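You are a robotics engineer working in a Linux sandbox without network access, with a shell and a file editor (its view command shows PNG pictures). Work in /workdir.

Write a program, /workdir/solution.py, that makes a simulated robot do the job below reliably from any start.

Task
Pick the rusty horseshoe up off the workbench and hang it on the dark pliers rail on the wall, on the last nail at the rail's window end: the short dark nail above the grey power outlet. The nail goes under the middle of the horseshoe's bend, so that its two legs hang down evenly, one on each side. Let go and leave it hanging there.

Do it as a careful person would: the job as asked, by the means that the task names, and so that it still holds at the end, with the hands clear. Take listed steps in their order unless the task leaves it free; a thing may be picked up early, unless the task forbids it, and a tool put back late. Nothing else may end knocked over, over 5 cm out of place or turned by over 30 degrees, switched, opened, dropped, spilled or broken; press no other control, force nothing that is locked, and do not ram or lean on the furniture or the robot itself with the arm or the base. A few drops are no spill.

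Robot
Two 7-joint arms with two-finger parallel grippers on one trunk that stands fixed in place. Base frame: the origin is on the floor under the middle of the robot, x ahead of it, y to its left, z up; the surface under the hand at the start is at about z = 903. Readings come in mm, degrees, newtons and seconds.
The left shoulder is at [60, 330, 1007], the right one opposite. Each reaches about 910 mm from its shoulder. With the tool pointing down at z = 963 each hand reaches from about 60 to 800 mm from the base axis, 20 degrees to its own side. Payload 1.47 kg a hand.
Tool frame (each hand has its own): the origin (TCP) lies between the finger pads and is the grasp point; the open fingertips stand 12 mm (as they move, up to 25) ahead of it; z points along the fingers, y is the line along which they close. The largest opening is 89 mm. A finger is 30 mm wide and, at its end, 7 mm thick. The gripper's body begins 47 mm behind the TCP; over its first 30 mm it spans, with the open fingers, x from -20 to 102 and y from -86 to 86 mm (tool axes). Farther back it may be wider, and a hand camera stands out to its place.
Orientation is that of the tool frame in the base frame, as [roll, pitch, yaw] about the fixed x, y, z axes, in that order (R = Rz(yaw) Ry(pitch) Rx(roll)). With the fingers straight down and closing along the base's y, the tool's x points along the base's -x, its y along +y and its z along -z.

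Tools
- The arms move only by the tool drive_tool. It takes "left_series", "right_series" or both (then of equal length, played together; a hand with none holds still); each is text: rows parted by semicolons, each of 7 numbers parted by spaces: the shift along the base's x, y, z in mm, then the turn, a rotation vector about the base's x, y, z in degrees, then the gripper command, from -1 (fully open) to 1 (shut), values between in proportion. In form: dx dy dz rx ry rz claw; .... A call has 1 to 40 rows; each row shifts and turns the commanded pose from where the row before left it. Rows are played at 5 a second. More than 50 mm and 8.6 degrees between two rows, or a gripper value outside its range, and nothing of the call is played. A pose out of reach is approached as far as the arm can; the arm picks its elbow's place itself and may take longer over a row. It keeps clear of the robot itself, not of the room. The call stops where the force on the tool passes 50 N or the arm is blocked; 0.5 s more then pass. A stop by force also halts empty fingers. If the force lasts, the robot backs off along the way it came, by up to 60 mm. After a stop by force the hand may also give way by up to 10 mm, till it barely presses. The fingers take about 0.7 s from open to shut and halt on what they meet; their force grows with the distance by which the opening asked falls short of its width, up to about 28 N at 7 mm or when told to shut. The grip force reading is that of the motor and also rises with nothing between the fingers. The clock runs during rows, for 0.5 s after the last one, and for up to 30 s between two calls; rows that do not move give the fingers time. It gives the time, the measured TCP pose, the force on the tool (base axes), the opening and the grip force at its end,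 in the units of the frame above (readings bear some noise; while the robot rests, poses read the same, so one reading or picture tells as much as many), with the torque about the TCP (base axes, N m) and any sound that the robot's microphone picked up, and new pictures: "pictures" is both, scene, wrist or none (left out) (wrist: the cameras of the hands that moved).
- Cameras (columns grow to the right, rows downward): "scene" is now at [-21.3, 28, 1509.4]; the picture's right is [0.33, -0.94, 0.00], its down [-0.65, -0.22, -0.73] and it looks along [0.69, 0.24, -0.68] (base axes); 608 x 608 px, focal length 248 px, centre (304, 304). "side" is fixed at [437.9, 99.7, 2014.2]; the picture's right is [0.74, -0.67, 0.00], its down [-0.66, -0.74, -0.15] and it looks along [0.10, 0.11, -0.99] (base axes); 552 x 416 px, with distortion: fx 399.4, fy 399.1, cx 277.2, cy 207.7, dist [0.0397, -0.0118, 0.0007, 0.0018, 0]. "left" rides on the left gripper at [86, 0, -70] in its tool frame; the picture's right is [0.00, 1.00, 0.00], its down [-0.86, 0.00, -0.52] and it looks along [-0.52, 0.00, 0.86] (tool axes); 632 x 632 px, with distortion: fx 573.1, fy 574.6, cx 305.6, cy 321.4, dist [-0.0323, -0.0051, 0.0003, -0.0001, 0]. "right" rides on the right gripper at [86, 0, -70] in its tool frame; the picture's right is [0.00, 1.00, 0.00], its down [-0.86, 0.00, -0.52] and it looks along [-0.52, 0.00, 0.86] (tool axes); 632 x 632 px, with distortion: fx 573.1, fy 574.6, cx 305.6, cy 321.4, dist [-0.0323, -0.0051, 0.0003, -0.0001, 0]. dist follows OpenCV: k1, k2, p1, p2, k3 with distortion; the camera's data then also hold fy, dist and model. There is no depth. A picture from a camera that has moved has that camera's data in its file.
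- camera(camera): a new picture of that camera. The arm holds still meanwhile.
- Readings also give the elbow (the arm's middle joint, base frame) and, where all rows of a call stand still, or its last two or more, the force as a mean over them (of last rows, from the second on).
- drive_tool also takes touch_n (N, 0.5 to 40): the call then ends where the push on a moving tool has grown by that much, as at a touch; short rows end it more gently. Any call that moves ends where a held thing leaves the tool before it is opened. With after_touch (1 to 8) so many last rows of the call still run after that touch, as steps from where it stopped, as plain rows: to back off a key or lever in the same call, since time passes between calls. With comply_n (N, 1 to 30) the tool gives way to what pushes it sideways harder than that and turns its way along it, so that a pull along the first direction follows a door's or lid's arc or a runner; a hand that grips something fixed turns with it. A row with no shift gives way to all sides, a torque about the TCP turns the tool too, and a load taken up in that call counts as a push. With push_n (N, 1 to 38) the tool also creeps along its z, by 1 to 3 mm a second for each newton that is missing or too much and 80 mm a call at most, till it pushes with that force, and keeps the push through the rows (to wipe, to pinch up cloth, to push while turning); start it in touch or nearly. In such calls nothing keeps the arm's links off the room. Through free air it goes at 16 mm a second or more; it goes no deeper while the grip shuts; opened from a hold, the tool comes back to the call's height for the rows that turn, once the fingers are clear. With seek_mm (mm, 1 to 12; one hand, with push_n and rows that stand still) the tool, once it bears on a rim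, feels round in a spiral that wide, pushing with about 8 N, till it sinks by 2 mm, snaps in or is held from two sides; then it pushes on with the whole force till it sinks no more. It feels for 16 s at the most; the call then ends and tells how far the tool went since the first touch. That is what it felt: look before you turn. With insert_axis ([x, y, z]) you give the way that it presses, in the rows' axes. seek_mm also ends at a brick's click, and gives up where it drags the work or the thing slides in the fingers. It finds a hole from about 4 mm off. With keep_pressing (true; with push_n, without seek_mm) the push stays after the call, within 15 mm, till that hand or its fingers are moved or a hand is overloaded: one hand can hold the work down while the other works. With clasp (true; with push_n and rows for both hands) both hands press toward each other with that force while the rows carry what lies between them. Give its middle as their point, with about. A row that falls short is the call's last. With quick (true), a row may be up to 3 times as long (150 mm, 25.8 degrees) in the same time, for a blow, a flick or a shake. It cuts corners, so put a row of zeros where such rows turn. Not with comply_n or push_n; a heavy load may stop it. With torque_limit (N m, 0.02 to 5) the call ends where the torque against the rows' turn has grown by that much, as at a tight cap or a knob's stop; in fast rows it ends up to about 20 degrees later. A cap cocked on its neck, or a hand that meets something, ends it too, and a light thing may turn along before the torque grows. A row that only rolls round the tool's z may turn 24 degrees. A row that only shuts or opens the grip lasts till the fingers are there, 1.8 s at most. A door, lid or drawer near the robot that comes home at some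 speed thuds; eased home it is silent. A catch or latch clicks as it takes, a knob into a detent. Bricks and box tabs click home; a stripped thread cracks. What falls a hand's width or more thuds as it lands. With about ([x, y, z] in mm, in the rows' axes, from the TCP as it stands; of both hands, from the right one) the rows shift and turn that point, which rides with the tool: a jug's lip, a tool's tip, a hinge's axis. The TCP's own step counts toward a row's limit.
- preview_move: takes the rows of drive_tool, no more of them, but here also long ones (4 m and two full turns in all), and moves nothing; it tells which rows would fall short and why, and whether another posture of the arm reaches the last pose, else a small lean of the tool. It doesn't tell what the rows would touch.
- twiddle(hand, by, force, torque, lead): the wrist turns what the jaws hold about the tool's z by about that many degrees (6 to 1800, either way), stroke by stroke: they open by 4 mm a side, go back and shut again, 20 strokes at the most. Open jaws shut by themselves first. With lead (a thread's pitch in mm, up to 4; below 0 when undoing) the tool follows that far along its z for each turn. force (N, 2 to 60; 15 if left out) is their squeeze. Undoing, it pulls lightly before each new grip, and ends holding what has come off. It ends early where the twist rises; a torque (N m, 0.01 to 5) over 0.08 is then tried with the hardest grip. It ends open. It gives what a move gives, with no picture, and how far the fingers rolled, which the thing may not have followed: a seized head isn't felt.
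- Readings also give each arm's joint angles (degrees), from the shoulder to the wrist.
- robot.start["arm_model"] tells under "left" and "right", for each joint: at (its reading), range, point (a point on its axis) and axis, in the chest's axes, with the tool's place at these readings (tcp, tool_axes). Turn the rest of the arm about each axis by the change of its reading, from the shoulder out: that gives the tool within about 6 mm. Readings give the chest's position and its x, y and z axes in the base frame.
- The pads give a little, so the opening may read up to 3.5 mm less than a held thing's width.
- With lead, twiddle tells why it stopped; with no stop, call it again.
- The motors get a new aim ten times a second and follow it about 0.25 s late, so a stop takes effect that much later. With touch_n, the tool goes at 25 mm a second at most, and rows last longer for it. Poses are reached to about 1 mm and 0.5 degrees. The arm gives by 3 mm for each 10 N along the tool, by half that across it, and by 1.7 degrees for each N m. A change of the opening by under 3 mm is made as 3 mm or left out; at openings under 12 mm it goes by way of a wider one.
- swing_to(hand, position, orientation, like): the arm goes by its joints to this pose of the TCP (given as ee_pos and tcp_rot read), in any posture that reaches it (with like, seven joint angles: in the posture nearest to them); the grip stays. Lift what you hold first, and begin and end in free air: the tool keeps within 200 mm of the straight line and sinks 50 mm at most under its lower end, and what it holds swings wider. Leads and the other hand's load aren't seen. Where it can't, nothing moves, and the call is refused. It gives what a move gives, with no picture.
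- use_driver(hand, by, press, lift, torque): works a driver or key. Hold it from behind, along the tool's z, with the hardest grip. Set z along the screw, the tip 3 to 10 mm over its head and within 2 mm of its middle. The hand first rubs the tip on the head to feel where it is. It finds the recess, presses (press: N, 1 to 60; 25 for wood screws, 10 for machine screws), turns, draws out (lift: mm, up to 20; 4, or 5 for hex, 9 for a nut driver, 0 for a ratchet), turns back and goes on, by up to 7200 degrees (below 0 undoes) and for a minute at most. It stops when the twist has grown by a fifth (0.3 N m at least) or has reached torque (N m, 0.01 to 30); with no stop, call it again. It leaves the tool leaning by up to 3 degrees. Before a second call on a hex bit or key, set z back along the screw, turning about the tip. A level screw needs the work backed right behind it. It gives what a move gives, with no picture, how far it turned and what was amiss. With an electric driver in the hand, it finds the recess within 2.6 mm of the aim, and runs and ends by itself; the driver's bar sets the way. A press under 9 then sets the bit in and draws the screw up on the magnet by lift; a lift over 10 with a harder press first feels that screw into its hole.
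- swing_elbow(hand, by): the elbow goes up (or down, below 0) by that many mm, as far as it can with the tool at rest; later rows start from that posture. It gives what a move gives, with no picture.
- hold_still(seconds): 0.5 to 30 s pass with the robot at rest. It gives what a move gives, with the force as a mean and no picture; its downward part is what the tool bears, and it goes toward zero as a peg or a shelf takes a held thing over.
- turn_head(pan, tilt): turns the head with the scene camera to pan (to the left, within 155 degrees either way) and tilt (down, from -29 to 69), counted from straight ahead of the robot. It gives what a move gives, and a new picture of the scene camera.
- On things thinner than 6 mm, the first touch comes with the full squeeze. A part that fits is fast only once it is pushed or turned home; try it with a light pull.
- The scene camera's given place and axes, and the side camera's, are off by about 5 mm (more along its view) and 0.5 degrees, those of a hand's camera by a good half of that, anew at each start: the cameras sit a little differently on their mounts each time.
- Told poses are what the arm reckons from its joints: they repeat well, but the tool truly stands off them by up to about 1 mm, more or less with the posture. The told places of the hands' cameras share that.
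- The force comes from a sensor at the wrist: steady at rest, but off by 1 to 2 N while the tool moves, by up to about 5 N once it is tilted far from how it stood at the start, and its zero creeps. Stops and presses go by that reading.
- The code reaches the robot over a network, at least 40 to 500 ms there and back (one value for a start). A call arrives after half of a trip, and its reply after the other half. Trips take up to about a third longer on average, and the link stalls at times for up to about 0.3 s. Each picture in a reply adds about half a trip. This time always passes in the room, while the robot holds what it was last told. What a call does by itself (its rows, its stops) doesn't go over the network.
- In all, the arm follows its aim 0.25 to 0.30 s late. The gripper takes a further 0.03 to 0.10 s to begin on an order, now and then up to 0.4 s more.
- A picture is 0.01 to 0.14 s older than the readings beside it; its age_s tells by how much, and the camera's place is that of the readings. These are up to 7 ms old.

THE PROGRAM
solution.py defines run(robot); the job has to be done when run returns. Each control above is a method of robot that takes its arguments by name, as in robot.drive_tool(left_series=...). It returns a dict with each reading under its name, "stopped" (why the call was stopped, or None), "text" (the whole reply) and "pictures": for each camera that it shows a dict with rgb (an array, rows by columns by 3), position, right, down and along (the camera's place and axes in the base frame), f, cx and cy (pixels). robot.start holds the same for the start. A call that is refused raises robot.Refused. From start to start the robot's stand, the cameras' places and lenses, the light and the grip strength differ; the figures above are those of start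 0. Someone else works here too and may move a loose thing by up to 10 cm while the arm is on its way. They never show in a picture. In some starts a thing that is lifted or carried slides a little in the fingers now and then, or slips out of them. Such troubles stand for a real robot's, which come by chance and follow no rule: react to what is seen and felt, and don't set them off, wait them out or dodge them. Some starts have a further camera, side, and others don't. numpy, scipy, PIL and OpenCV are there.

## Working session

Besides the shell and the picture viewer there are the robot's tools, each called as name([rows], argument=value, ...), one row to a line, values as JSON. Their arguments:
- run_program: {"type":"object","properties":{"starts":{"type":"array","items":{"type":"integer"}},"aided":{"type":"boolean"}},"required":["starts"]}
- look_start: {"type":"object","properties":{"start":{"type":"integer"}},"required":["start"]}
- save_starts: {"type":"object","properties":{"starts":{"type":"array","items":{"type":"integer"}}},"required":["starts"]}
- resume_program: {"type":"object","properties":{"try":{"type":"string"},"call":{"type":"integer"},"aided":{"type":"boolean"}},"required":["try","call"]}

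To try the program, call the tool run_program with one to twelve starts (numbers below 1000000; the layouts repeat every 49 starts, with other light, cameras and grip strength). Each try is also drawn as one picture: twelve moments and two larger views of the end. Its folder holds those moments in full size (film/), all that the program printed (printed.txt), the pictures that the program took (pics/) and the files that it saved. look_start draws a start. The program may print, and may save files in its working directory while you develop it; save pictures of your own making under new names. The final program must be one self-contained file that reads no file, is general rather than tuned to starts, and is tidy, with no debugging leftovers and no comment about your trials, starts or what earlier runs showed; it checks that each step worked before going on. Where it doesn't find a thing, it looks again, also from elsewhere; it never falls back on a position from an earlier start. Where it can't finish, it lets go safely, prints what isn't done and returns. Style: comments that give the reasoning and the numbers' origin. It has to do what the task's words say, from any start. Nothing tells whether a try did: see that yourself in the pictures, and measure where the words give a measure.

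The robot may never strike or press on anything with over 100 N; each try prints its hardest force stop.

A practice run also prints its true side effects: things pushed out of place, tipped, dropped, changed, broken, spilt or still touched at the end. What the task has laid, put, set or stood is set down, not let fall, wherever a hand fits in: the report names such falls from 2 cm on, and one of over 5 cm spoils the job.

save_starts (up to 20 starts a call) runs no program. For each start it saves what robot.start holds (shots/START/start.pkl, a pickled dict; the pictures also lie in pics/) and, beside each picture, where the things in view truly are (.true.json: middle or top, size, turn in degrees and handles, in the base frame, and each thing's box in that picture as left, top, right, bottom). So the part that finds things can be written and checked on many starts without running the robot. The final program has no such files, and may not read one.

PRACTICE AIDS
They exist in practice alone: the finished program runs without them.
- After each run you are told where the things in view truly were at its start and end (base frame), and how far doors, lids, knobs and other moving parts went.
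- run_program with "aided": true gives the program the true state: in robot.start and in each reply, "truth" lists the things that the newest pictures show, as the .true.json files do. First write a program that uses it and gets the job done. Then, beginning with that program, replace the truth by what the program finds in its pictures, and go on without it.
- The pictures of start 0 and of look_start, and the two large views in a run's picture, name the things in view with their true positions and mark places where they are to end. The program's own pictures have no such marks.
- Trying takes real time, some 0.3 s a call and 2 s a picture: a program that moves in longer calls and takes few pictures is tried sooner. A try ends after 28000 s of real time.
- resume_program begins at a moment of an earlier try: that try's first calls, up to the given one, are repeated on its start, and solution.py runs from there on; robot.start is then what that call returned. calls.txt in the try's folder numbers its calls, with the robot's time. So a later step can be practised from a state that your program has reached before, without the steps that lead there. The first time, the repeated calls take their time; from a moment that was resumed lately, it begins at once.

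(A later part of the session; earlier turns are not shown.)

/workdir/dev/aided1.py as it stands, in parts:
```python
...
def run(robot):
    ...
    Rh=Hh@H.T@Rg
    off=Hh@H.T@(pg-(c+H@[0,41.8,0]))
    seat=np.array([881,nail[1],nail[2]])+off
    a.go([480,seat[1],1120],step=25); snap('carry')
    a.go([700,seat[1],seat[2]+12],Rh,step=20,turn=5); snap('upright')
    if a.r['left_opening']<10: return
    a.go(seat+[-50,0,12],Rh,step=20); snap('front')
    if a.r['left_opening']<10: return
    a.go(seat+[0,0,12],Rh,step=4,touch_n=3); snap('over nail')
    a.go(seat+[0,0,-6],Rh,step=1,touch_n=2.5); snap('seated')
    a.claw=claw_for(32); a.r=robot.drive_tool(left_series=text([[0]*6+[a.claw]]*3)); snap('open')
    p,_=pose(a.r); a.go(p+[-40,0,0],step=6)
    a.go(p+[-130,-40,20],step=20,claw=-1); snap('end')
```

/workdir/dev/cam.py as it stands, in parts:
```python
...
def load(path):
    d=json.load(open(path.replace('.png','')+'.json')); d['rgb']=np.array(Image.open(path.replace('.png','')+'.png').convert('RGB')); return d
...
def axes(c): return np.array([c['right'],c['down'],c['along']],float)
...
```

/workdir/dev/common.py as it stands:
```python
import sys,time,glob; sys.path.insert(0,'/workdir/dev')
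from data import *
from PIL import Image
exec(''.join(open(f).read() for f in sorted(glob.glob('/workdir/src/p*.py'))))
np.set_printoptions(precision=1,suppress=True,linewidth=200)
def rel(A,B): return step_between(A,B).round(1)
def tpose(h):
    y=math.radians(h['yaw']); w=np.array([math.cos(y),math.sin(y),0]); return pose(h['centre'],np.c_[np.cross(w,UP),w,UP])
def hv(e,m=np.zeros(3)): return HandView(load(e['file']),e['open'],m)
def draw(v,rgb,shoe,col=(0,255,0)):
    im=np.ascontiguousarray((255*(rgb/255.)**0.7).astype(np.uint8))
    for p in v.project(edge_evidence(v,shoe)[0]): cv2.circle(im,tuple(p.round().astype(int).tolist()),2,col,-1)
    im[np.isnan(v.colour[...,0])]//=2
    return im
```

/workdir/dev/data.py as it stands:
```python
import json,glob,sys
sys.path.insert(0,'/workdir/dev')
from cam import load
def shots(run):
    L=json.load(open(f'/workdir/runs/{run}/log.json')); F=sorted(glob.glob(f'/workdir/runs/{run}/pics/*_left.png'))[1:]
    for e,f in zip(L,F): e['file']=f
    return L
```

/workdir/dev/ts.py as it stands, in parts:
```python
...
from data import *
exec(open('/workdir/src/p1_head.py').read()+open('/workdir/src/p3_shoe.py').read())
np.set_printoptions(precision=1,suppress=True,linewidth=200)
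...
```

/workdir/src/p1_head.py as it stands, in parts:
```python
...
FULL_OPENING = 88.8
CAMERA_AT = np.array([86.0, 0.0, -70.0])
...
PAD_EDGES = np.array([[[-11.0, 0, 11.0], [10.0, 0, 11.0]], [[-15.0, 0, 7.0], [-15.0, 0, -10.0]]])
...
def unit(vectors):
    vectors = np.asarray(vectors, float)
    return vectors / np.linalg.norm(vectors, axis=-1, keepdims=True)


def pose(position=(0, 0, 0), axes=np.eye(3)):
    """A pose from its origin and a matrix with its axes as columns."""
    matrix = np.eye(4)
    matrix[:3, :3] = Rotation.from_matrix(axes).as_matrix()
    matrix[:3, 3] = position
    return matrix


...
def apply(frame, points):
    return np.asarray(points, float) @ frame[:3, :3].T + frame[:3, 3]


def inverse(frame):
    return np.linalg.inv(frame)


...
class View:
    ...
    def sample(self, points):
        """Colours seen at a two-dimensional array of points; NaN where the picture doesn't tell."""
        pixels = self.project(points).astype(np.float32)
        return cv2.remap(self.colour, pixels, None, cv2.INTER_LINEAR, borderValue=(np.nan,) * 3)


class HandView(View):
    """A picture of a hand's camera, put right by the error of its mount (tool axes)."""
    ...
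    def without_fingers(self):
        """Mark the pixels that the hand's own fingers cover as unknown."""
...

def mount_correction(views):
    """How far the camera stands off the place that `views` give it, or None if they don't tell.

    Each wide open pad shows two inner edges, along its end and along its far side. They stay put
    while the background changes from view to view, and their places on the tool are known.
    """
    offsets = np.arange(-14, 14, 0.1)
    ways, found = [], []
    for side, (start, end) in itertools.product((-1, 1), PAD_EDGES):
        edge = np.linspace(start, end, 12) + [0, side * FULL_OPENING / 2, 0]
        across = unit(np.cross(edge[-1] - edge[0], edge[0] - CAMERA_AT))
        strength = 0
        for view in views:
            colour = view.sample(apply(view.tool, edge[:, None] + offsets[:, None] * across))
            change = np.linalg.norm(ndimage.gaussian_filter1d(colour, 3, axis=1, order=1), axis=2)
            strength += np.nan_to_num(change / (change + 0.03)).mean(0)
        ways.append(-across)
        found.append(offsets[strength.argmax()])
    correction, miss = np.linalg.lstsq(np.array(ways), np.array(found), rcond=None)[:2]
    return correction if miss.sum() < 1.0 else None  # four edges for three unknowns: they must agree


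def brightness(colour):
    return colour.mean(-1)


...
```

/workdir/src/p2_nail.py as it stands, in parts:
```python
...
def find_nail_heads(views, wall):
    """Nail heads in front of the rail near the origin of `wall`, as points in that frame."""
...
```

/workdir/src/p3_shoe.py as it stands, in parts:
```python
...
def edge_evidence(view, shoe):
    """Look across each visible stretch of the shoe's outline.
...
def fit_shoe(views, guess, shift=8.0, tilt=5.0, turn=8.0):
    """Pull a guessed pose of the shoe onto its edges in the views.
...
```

View /workdir/dev/z.png

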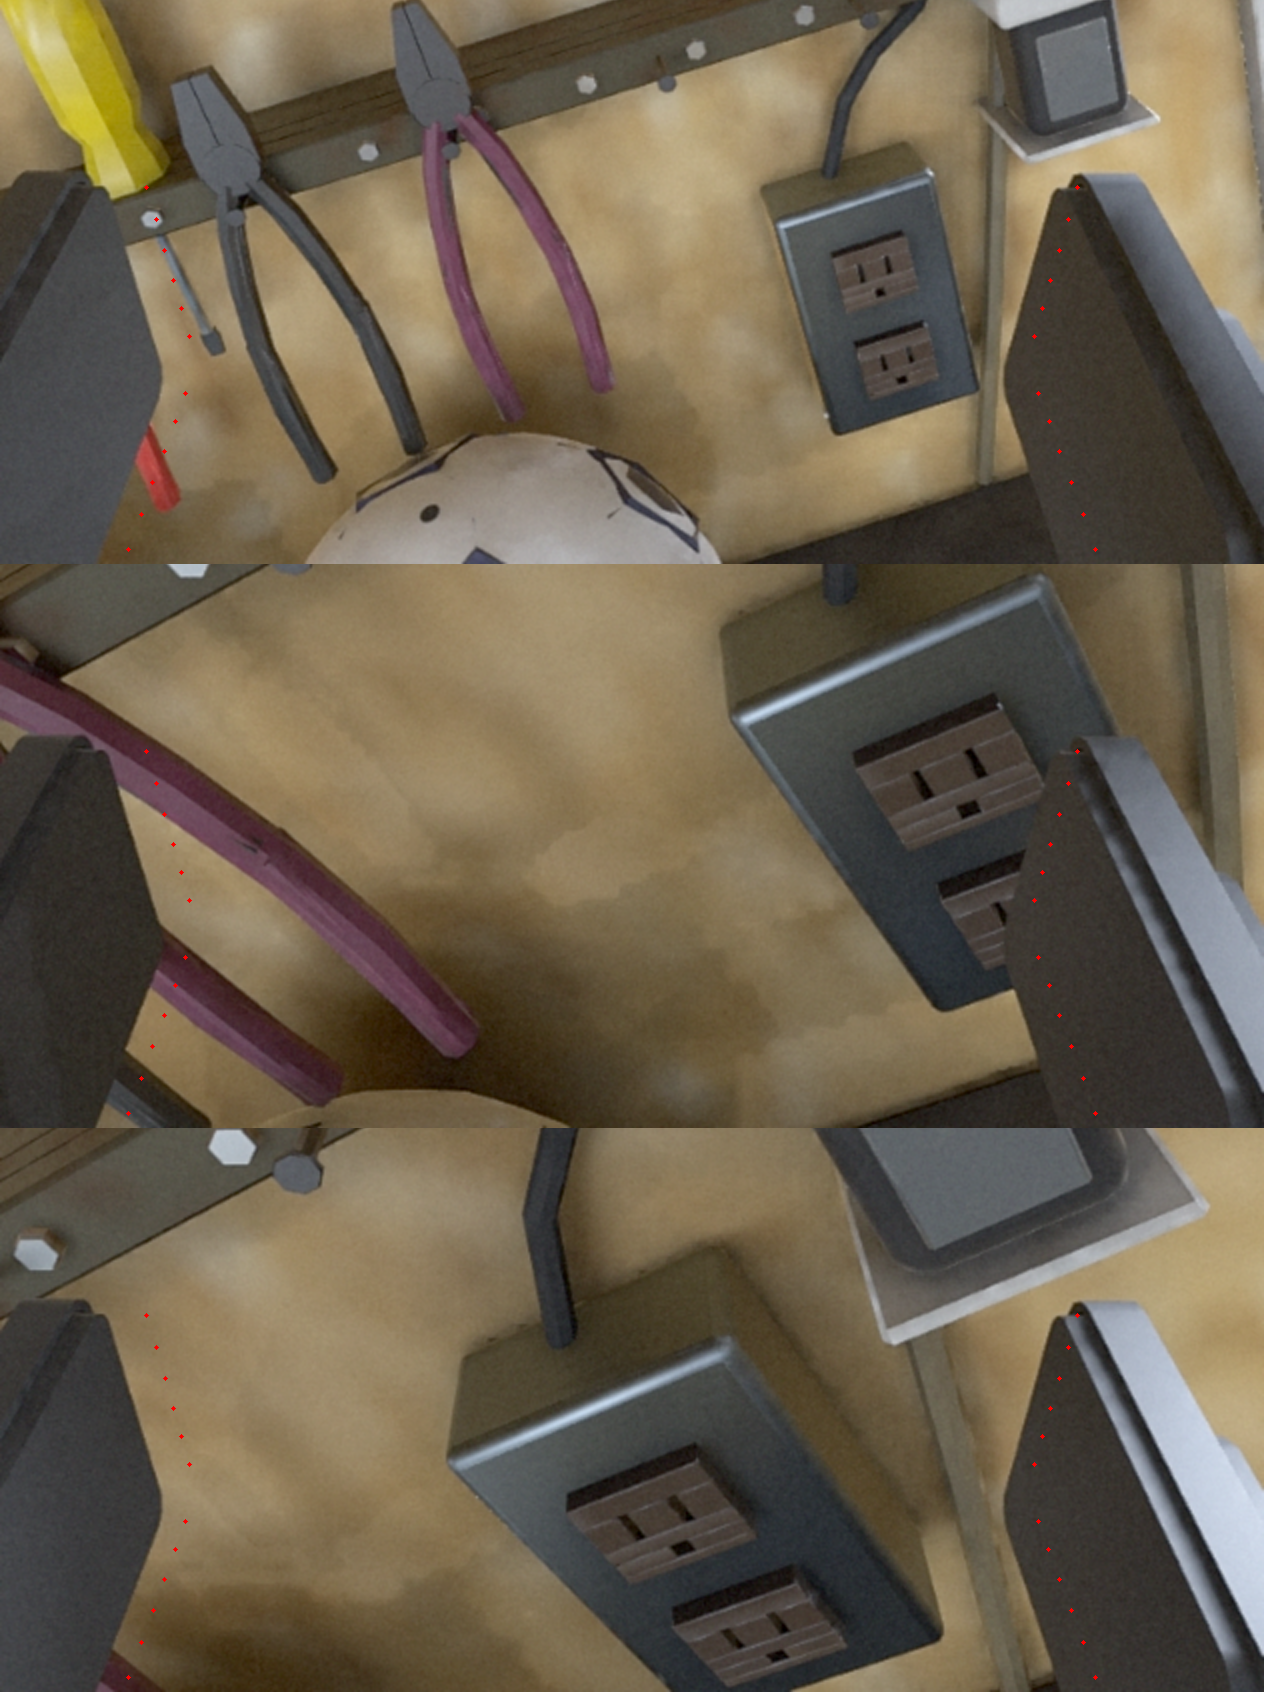

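```bash
cd /workdir && python3 - <<'E'
exec(open('/workdir/dev/common.py').read())
def mc(views):
    offsets = np.arange(-14, 14, 0.1)
    ways, found, st = [], [], []
    for side, (start, end) in itertools.product((-1, 1), PAD_EDGES):
        edge = np.linspace(start, end, 12) + [0, side * FULL_OPENING / 2, 0]
        across = unit(np.cross(edge[-1] - edge[0], edge[0] - CAMERA_AT))
        strength = 0
        for view in views:
            colour = view.sample(apply(view.tool, edge[:, None] + offsets[:, None] * across))
            change = np.linalg.norm(ndimage.gaussian_filter1d(colour, 3, axis=1, order=1), axis=2)
            strength += np.nan_to_num(change / (change + 0.03)).mean(0)
        ways.append(-across)
        found.append(offsets[strength.argmax()]); st.append(strength.max()/len(views))
    c, miss = np.linalg.lstsq(np.array(ways), np.array(found), rcond=None)[:2]
    return c,miss,np.array(found),np.array(st),np.array(ways)
for s in range(1,13):
    A=shots(f'006_start{s}'); m=np.zeros(3)
    for k in range(3):
        c,miss,f,st,w=mc([hv(e,m) for e in A[:6]]); print(s,k,c,miss,f,st); m=m+c
print(w.round(2).tolist())
E
```

```text
1 0 [-16.8  -1.1   1.5] [50.6] [ 3.4 -2.3  2.  11.2] [0.8 0.7 0.7 0.7]
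1 1 [-1.1 -1.4  3.6] [34.2] [ 3.5  3.7 -0.   4.6] [0.5 0.5 0.5 0.9]
1 2 [ 0.1  0.1 -0.5] [37.3] [3.  2.9 3.5 2.8] [0.5 0.6 0.4 0.9]
2 0 [ 0.2 -0.1  0.8] [0.] [ 0.3  0.1 -0.5 -0.1] [0.8 0.7 0.8 0.6]
2 1 [ 0.   0.  -0.1] [0.] [-0.1 -0.1 -0.  -0.1] [0.8 0.7 0.8 0.6]
2 2 [-0.1  0.   0.1] [0.] [-0.  -0.1 -0.1 -0. ] [0.8 0.7 0.8 0.6]
3 0 [-1.4 -1.9  6. ] [0.1] [ 1.1  1.1 -4.7  2.2] [0.8 0.7 0.8 0.6]
3 1 [ 0.1  0.1 -0.4] [0.] [-0.2 -0.1  0.2 -0.2] [0.8 0.6 0.8 0.5]
3 2 [ 0.  -0.1  0.1] [0.] [-0.1 -0.  -0.2 -0. ] [0.8 0.6 0.8 0.5]
4 0 [ 1.1 -0.8 -0.9] [0.1] [-1.   1.3 -0.1  0.4] [0.8 0.8 0.8 0.6]
4 1 [ 0. -0.  0.] [0.] [0.1 0.1 0.1 0.1] [0.8 0.8 0.8 0.6]
4 2 [ 0. -0.  0.] [0.] [0.1 0.1 0.1 0.1] [0.8 0.8 0.8 0.6]
5 0 [ 2.1 -0.6 -5.7] [0.] [-3.2  1.4  2.3 -0.3] [0.7 0.7 0.8 0.6]
5 1 [-0.1 -0.  -0.3] [0.] [-0.1 -0.   0.2  0.1] [0.7 0.7 0.8 0.7]
5 2 [ 0.   0.  -0.1] [0.] [-0.  -0.   0.1 -0. ] [0.7 0.7 0.8 0.7]
6 0 [1.1 0.  0.8] [0.] [ 0.5  0.5 -0.3 -0.4] [0.8 0.7 0.8 0.6]
6 1 [ 0.  -0.  -0.1] [0.] [-0.   0.1  0.1  0.1] [0.8 0.7 0.8 0.6]
6 2 [0.1 0.  0. ] [0.] [ 0.1  0.1  0.1 -0. ] [0.8 0.7 0.8 0.6]
7 0 [-0.5 -2.8  1.8] [0.] [-1.6  2.4 -3.3  2.8] [0.8 0.7 0.8 0.6]
7 1 [ 0.   0.1 -0. ] [0.] [ 0.1 -0.   0.1 -0. ] [0.8 0.7 0.8 0.6]
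7 2 [ 0.  -0.   0.1] [0.] [ 0.1  0.1 -0.   0.1] [0.8 0.7 0.8 0.6]
8 0 [-1.1  0.4  4.9] [0.] [ 2.8 -0.8 -1.9  0.1] [0.8 0.7 0.8 0.6]
8 1 [ 0.1 -0.  -0.2] [0.] [-0.1  0.1  0.1 -0. ] [0.8 0.6 0.8 0.5]
8 2 [-0.1 -0.   0. ] [0.] [-0.  -0.  -0.   0.1] [0.8 0.6 0.8 0.5]
9 0 [-1.1  2.3  0.5] [0.] [ 2.3 -2.5  1.8 -1.6] [0.8 0.7 0.8 0.6]
9 1 [0.  0.  0.1] [0.] [ 0.1 -0.  -0.  -0. ] [0.8 0.7 0.8 0.6]
9 2 [-0.1 -0.   0. ] [0.] [-0.  -0.  -0.   0.1] [0.8 0.7 0.8 0.6]
10 0 [-16.9  -3.1  -6. ] [63.7] [-1.5 -0.1  4.3 13.5] [0.8 0.8 0.7 0.8]
10 1 [-13.4   3.1   3. ] [0.3] [ 3.9 -8.5  1.   2.3] [0.4 0.6 0.4 0.9]
10 2 [3.9 0.3 3.7] [0.1] [ 1.9  1.2 -1.7 -1.9] [0.4 0.6 0.3 0.9]
11 0 [-0.1  0.2 -0.5] [0.] [-0.1 -0.2  0.4 -0.1] [0.8 0.7 0.8 0.6]
11 1 [ 0.  0. -0.] [0.] [-0. -0. -0. -0.] [0.8 0.7 0.8 0.6]
11 2 [ 0.  0. -0.] [0.] [-0. -0. -0. -0.] [0.8 0.7 0.8 0.6]
12 0 [-4.   3.6  3.4] [0.] [ 4.8 -4.9  1.5 -1.7] [0.8 0.7 0.8 0.6]
12 1 [-0.2  0.  -0. ] [0.] [-0.  -0.1 -0.   0.1] [0.8 0.7 0.8 0.6]
12 2 [ 0.4 -0.1  0. ] [0.] [-0.   0.3 -0.  -0. ] [0.8 0.8 0.8 0.6]
[[-0.0, 0.88, 0.48], [0.4, -0.92, -0.0], [-0.0, 0.88, -0.48], [-0.4, -0.92, -0.0]]
```

```bash
cd /workdir && python3 - <<'E'
import re
s=open('src/p1_head.py').read()
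a=s.index('def mount_correction'); b=s.index('def brightness')
s=s[:a]+'''def find_mount_error(pictures):
    """How far the hand's camera stands off its given place, in tool axes.

    Each wide open pad shows two inner edges, along its end and along its far side. They stay put
    while the background changes from picture to picture, and their places on the tool are known.
    """
    error = np.zeros(3)
    offsets = np.arange(-14, 14, 0.1)
    for reach in (9.0, 1.2):  # first over all that a mount may be off, then finely
        views = [HandView(picture, FULL_OPENING, error) for picture in pictures]
        trials = np.mgrid[(slice(-reach, reach, 61j),) * 3].reshape(3, -1).T
        score = 0
        for side, (start, end) in itertools.product((-1, 1), PAD_EDGES):
            edge = np.linspace(start, end, 12) + [0, side * FULL_OPENING / 2, 0]
            across = unit(np.cross(edge[-1] - edge[0], edge[0] - CAMERA_AT - error))
            lines = edge[:, None] + offsets[:, None] * across
            colour = np.array([view.sample(apply(view.tool, lines)) for view in views])
            change = np.linalg.norm(ndimage.gaussian_filter1d(colour, 3, axis=2, order=1), axis=3)
            strength = np.nan_to_num(change / (change + 0.03)).mean((0, 1))
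            score += np.interp(-trials @ across, offsets, strength)
        error = error + trials[score.argmax()]
    return error


'''+s[b:]
open('src/p1_head.py','w').write(s)
E
cat > dev/tf.py <<'E'
exec(open('/workdir/dev/common.py').read())
D=[]
for s in range(1,13):
    A=shots(f'006_start{s}'); L={e['tag']:e for e in A}
    t=time.time(); m=find_mount_error([load(e['file']) for e in A[1:6]]); t=time.time()-t
    V={k:hv(L[k],m).without_fingers() for k in ('high','mid','low','down')}
    T=tpose(L['high']['h']); f=fit_shoe([V['low'],V['down']],fit_shoe([V['mid']],T).pose)
    d=-(f.pose[:3,3]-T[:3,3])@np.array(L['low']['R'])
    ny=[t for t in A[3]['truth'] if 'nail' in t['name']][0]['top'][1]
    w=pose([894,ny+10,1215],np.array([[0,-1,0],[0,0,1],[-1,0,0.]]).T)
    H=find_nail_heads([hv(e,m).without_fingers() for e in A[3:6]],w); n=apply(w,max(H,key=lambda h:h[0]))-[872.5,ny,1215]
    dn=-n@np.array(A[3]['R'])
    print(s,m,round(t,2),'shoe resid(tool)',d,'nail',n,'resid(tool)',dn); D.append(np.r_[d,dn])
print(np.mean(D,0),np.std(D,0))
E
python3 dev/tf.py
```

```text
1 [1.3 3.1 1.5] 0.17 shoe resid(tool) [-0.1  0.2  0.1] nail [ 0.5  1.2 -1. ] resid(tool) [ 1.5  0.5 -0.5]
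2 [0.3 0.  0.7] 0.14 shoe resid(tool) [0.  0.5 0.5] nail [ 0.8  0.3 -0.8] resid(tool) [ 0.8 -0.1 -0.8]
3 [-1.2 -1.8  5.6] 0.12 shoe resid(tool) [ 0.9  1.2 -0.2] nail [-1.5 -1.8  1.3] resid(tool) [-2.  -0.9  1.5]
4 [ 1.  -0.8 -0.9] 0.12 shoe resid(tool) [-1.1  0.3  0.3] nail [-0.8  0.   0. ] resid(tool) [-0.   0.   0.7]
5 [ 2.  -0.6 -6.1] 0.12 shoe resid(tool) [-0.9  1.3  0.4] nail [ 0.8  0.7 -1.5] resid(tool) [ 1.7 -0.2 -0.7]
6 [1.2 0.  0.7] 0.12 shoe resid(tool) [-1.5  1.2  0.4] nail [ 0.  -0.3 -0.4] resid(tool) [ 0.2 -0.5 -0. ]
7 [-0.6 -2.8  1.8] 0.12 shoe resid(tool) [-0.6  0.9 -1.1] nail [-0.2 -0.2 -1.1] resid(tool) [ 0.8 -0.7  0.3]
8 [-1.3  0.3  4.7] 0.13 shoe resid(tool) [-0.7  1.6  0.7] nail [-0.5  1.5  0.7] resid(tool) [0.2 1.6 0.5]
9 [-1.2  2.3  0.6] 0.11 shoe resid(tool) [-1.   0.2  0.4] nail [-0.5  0.2 -0.3] resid(tool) [0.4 0.  0.5]
10 [ 4.1  1.8 -6.3] 0.11 shoe resid(tool) [-1.7  0.2  2.1] nail [ 1.  0. -2.] resid(tool) [ 1.7 -1.  -1. ]
11 [-0.3  0.2 -0.4] 0.11 shoe resid(tool) [-0.9  1.   0. ] nail [ 0.  -0.3 -0.2] resid(tool) [ 0.  -0.4 -0. ]
12 [-4.1  3.5  3.5] 0.12 shoe resid(tool) [-0.3  0.4  0.1] nail [ 0.   0.9 -0.5] resid(tool) [0.9 0.5 0. ]
[-0.7  0.7  0.3  0.5 -0.1  0. ] [0.7 0.5 0.7 1.  0.7 0.7]
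```

```bash
cd /workdir && cat > dev/th.py <<'E'
exec(open('/workdir/dev/common.py').read())
ims=[]
for s in range(1,13):
    A=shots(f'006_start{s}'); L={e['tag']:e for e in A}
    m=find_mount_error([load(e['file']) for e in A[1:6]])
    V={k:hv(L[k],m).without_fingers() for k in L}
    T=tpose(L['high']['h']); f=fit_shoe([V['low'],V['down']],fit_shoe([V['mid']],T).pose)
    held=inverse(V['shut'].tool)@f.pose
    for k in ('shut','lift','carry','upright','front','over nail','seated','open'):
        if k not in V: continue
        g=fit_shoe([V[k]],V[k].tool@held,3,4,3)
        h=L[k]['h']
        print(s,k,L[k]['open'],round(g.support,2),len(edge_evidence(V[k],g.pose)[0]),'rel(tool)',rel(held,inverse(V[k].tool)@g.pose),'vs truth',None if not h else g.pose[:3,3]-h['centre'])
        if s in (1,5,7) and k in ('upright','front','over nail','seated'): ims.append(draw(V[k],load(L[k]['file'])['rgb'],g.pose))
Image.fromarray(np.vstack([np.hstack(ims[i:i+4]) for i in range(0,12,4)])).resize((1896,1422)).save('dev/z.png')
E
python3 dev/th.py
```

```text
1 shut 20.0 1.0 11 rel(tool) [-1.   1.1 -1.1 -0.2  0.5  2.1] vs truth [-0.3 -0.7  1.2]
1 lift 20.0 1.0 11 rel(tool) [-0.9  1.  -1.   0.   0.7  2. ] vs truth [-0.5 -0.8  0.9]
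1 carry 20.0 1.0 11 rel(tool) [-0.9  1.1 -0.9 -0.2  0.8  2. ] vs truth [-0.2 -0.9  0.8]
1 upright 20.0 1.0 11 rel(tool) [-0.7  1.  -0.7  0.6  1.4  1.8] vs truth [-1.6  0.8  1.9]
1 front 20.0 1.0 12 rel(tool) [-0.9  0.9 -0.9  0.2  1.   2.4] vs truth [-1.   0.7  2.2]
1 over nail 20.0 1.0 11 rel(tool) [-0.5  1.1 -0.9  0.7  1.5  1.8] vs truth [-1.6  0.4  1.4]
1 seated 20.0 1.0 11 rel(tool) [-0.4  0.8 -0.6  1.2  2.   1.6] vs truth [-1.3  0.7  2.1]
1 open 31.6 1.0 18 rel(tool) [-1.4  1.4 -0.9  0.1  0.3  0.2] vs truth [-0.6  0.7  1.9]
2 shut 19.9 1.0 12 rel(tool) [-0.8  0.7 -0.9  0.1  0.8  1.6] vs truth [ 0.3 -1.2  1.4]
2 lift 19.9 1.0 12 rel(tool) [-0.7  0.6 -0.7  0.3  1.   1.7] vs truth [ 0.7 -1.7  1.4]
2 carry 19.9 1.0 11 rel(tool) [1.6 0.4 0.5 1.9 1.7 0.9] vs truth [-0.3 -3.7  4.2]
2 upright 0.0 0.6 10 rel(tool) [-2.   1.6 -1.3  2.2  1.9  0.2] vs truth [-135.7   -3.5  269.8]
3 shut 20.4 1.0 12 rel(tool) [ 0.   1.4 -0.8 -0.   0.3  0.9] vs truth [ 1.3 -1.1  0.6]
3 lift 20.4 1.0 12 rel(tool) [ 0.1  1.3 -0.7  0.   0.4  1.1] vs truth [ 1.3 -0.9  0.4]
3 carry 20.4 1.0 12 rel(tool) [-0.1  1.4 -0.7 -0.4  0.1  1.2] vs truth [ 0.9 -0.8  0.6]
3 upright 20.1 1.0 12 rel(tool) [2.6 0.7 0.8 1.9 0.4 0.3] vs truth [-3.3 -0.5  0.9]
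3 front 20.1 1.0 12 rel(tool) [2.4 0.3 0.8 2.  0.5 0.6] vs truth [-3.6  0.5  0.7]
3 over nail 20.1 1.0 12 rel(tool) [1.5 0.8 0.6 0.7 0.2 1. ] vs truth [-1.1  1.2 -0.2]
3 seated 20.1 1.0 12 rel(tool) [1.3 0.9 0.5 0.4 0.5 0.9] vs truth [-0.5  0.9 -0.4]
3 open 31.6 1.0 18 rel(tool) [-0.3  0.5  0.8 -1.9  2.9 -0.3] vs truth [-1.6  0.9 -0.5]
4 shut 20.5 1.0 12 rel(tool) [-0.4  1.2 -0.7  0.2  0.8  1. ] vs truth [-1.1 -2.2  1. ]
4 lift 20.5 1.0 12 rel(tool) [-0.4  1.1 -0.6  0.3  0.9  1.2] vs truth [-0.5 -2.4  1. ]
4 carry 20.5 1.0 12 rel(tool) [-0.6  1.3 -0.6 -0.2  0.5  1.4] vs truth [-0.9 -2.4  1.1]
4 upright 20.0 1.0 12 rel(tool) [-0.2  1.2 -0.3  0.9  1.5  1.1] vs truth [-1.6 -0.3  3.2]
4 front 20.0 1.0 12 rel(tool) [-0.4  1.  -0.6  0.4  0.8  1.5] vs truth [-2.5  0.   3.3]
4 over nail 20.0 1.0 12 rel(tool) [-0.2  1.1 -0.3  0.9  1.4  1.3] vs truth [-1.8 -0.7  2.5]
4 seated 20.0 1.0 12 rel(tool) [-0.2  1.1 -0.3  1.   1.4  1.2] vs truth [-2.  -0.4  2.9]
4 open 31.6 1.0 18 rel(tool) [-0.6  1.6 -0.3  0.   0.5 -0.4] vs truth [-2.4 -0.7  3.2]
5 shut 19.9 1.0 12 rel(tool) [-0.9  0.4 -0.8  0.1  0.7  1.6] vs truth [ 0.7 -2.5  1.2]
5 lift 19.9 1.0 11 rel(tool) [1.2 0.  0.6 1.6 1.6 0.4] vs truth [-0.8 -5.   5. ]
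5 carry 19.9 1.0 11 rel(tool) [1.7 0.4 0.5 1.9 1.4 0.7] vs truth [-0.7 -5.3  5.9]
5 upright 19.9 1.0 11 rel(tool) [ 1.7 -0.1  0.3  2.5  2.5 -0.1] vs truth [-5.7 -0.3  4.4]
5 front 19.9 1.0 11 rel(tool) [ 1.5 -0.2  0.6  2.3  1.7 -0.1] vs truth [-5.3 -0.5  3.8]
5 over nail 19.9 1.0 12 rel(tool) [0.2 0.2 0.1 0.6 0.8 1.3] vs truth [-1.9  0.5  2.5]
5 seated 19.9 1.0 12 rel(tool) [0.3 0.  0.2 0.8 1.3 1.3] vs truth [-1.4 -0.2  2.7]
5 open 31.6 1.0 14 rel(tool) [-4.9  1.9 -3.4  0.5  2.6  5.8] vs truth [-5.4 -1.6  5.4]
6 shut 20.0 1.0 12 rel(tool) [-0.7  1.1 -0.8 -0.   0.8  1.6] vs truth [ 0.7 -2.7  1.2]
6 lift 20.0 1.0 12 rel(tool) [-0.6  1.  -0.8  0.1  1.   1.7] vs truth [ 0.3 -2.9  0.8]
6 carry 20.0 1.0 11 rel(tool) [-0.5  1.1 -0.6  0.1  1.3  1.5] vs truth [-0.7 -2.9  1.3]
6 upright 20.0 1.0 11 rel(tool) [-0.5  1.2 -0.5  0.3  1.3  1.4] vs truth [-1.9 -0.8  2.5]
6 front 20.0 1.0 12 rel(tool) [-0.7  0.9 -0.7  0.   1.   2.1] vs truth [-1.6 -0.5  2.2]
6 over nail 20.0 1.0 12 rel(tool) [-0.3  0.9 -0.5  0.9  1.7  1.6] vs truth [-1.7 -1.2  2.7]
6 seated 20.0 1.0 12 rel(tool) [-0.5  0.9 -0.4  0.7  1.6  1.6] vs truth [-0.8  0.1  2.7]
6 open 31.6 1.0 18 rel(tool) [-1.8  1.2 -0.8 -0.7  0.3 -0.1] vs truth [-1.  -0.5  2.3]
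7 shut 20.0 1.0 12 rel(tool) [-0.7  0.8 -1.1 -0.6  0.   1.6] vs truth [ 0.1 -2.1  0. ]
7 lift 20.0 1.0 12 rel(tool) [-0.6  0.7 -1.  -0.5  0.3  1.7] vs truth [ 0.4 -1.6 -0.2]
7 carry 20.0 1.0 12 rel(tool) [-0.8  0.8 -0.9 -0.9  0.1  1.9] vs truth [-0.3 -1.5 -0.4]
7 upright 20.0 0.83 12 rel(tool) [ 1.2  0.4  0.2  0.9 -0.9  1.8] vs truth [-7.8 -2.8  6.1]
7 front 20.0 1.0 12 rel(tool) [ 1.3  0.1 -0.   1.5 -0.8  2.2] vs truth [-8.3 -2.4  6.1]
7 over nail 0.0 0.73 11 rel(tool) [ 5.6 -1.5  2.5 -2.4 -1.5  2. ] vs truth [-6.7 -4.2 24.4]
7 seated 0.0 1.0 11 rel(tool) [ 3.3 -2.2  1.5 -2.1 -1.3  1.9] vs truth [-0.2  2.2 -0.6]
7 open 32.1 1.0 20 rel(tool) [ 4.4 -1.7  3.3 -5.8  5.5  0.7] vs truth [1.6 0.2 0. ]
8 shut 19.9 1.0 12 rel(tool) [-0.8  1.7 -0.8  0.2  0.7  1.1] vs truth [ 0.9 -1.8  1.4]
8 lift 0.0 0.44 10 rel(tool) [-1.3 -1.5 -0.2 -0.2  1.2 -1. ] vs truth [-3.2 -0.4 61.1]
8 carry 0.0 0.4 10 rel(tool) [ 1.2  1.4  0.1 -1.  -0.6  1.8] vs truth [ 62.4 120.6 190.8]
8 upright 0.0 0.5 10 rel(tool) [ 3.3 -0.2  1.1 -0.8 -2.1  0.1] vs truth [352.4  52.1 284. ]
9 shut 20.1 1.0 11 rel(tool) [-0.6  0.4 -0.7  0.3  0.8  1.6] vs truth [-0.4 -2.3  1.1]
9 lift 20.1 1.0 11 rel(tool) [-0.7  0.3 -0.7  0.2  0.8  1.7] vs truth [-0.6 -2.   1.7]
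9 carry 20.1 1.0 11 rel(tool) [-0.6  0.4 -0.6 -0.   1.1  1.7] vs truth [-0.5 -2.6  0.8]
9 upright 20.1 1.0 11 rel(tool) [-0.4  0.4 -0.5  0.5  1.3  1.6] vs truth [-1.5 -0.5  1.2]
9 front 20.1 1.0 11 rel(tool) [-0.6  0.2 -0.6  0.5  1.2  1.6] vs truth [-1.6  0.   1.4]
9 over nail 20.1 1.0 11 rel(tool) [-0.5  0.4 -0.7  0.3  1.1  1.8] vs truth [-1.5 -0.2  1.4]
9 seated 20.1 1.0 11 rel(tool) [-0.3  0.2 -0.4  1.   1.6  1.3] vs truth [-1.1  0.1  1.8]
9 open 31.6 1.0 18 rel(tool) [-1.2  0.4 -0.7  0.   0.5  0.3] vs truth [-1.2  0.4  1.7]
10 shut 20.5 1.0 12 rel(tool) [-0.2  0.7 -0.5  0.5  0.9  1.1] vs truth [-0.1 -3.   2.6]
10 lift 20.5 1.0 12 rel(tool) [-0.2  0.5 -0.4  0.8  1.1  1.2] vs truth [-0.8 -2.8  2.3]
10 carry 20.5 1.0 12 rel(tool) [ 0.1  0.6 -0.2  0.9  1.5  1.2] vs truth [-1.4 -3.2  2.4]
10 upright 20.5 1.0 12 rel(tool) [ 0.3  0.6 -0.1  1.7  1.7  0.8] vs truth [-3.  -1.2  4.2]
10 front 20.5 1.0 13 rel(tool) [ 0.2  0.2 -0.2  1.4  1.5  1.8] vs truth [-3.3 -0.2  2.9]
10 over nail 20.5 1.0 12 rel(tool) [ 0.3  0.4 -0.1  1.8  1.9  0.9] vs truth [-3.2 -0.4  2.9]
10 seated 20.5 1.0 13 rel(tool) [0.5 0.2 0.  2.1 2.2 0.6] vs truth [-2.8 -0.5  2.9]
10 open 31.9 1.0 19 rel(tool) [-1.2  0.4 -0.2  0.1  0.1 -0.2] vs truth [-3.  -0.9  2.5]
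11 shut 19.9 1.0 12 rel(tool) [-0.4  1.7 -0.8  0.1  0.6  1.5] vs truth [ 0.1 -2.1  0.8]
11 lift 0.0 0.57 14 rel(tool) [ 6.  -3.   2.9 -2.8 -3.   0. ] vs truth [  1.2 -10.   39.8]
11 carry 0.0 0.3 10 rel(tool) [ 0.4  0.9 -0.1 -0.5 -0.4  0.8] vs truth [ 70.5 116.6 189.9]
11 upright 0.0 0.5 10 rel(tool) [ 4.1  2.2  0.8  1.4 -1.7 -0.4] vs truth [359.4  45.2 279.7]
12 shut 20.0 1.0 11 rel(tool) [-0.6  0.8 -0.7 -0.2  0.2  1.4] vs truth [-0.2 -1.6  0.8]
12 lift 20.0 1.0 11 rel(tool) [-0.6  0.8 -0.7 -0.1  0.1  1.5] vs truth [-0.1 -1.1  0.8]
12 carry 0.0 0.3 9 rel(tool) [-0.2 -0.5  0.  -0.2  0.5  0.6] vs truth [  9.6  26.2 108.8]
12 upright 0.0 0.67 10 rel(tool) [ 2.6 -1.2  1.1 -0.9 -1.2  0. ] vs truth [337.   29.3 278.1]
```

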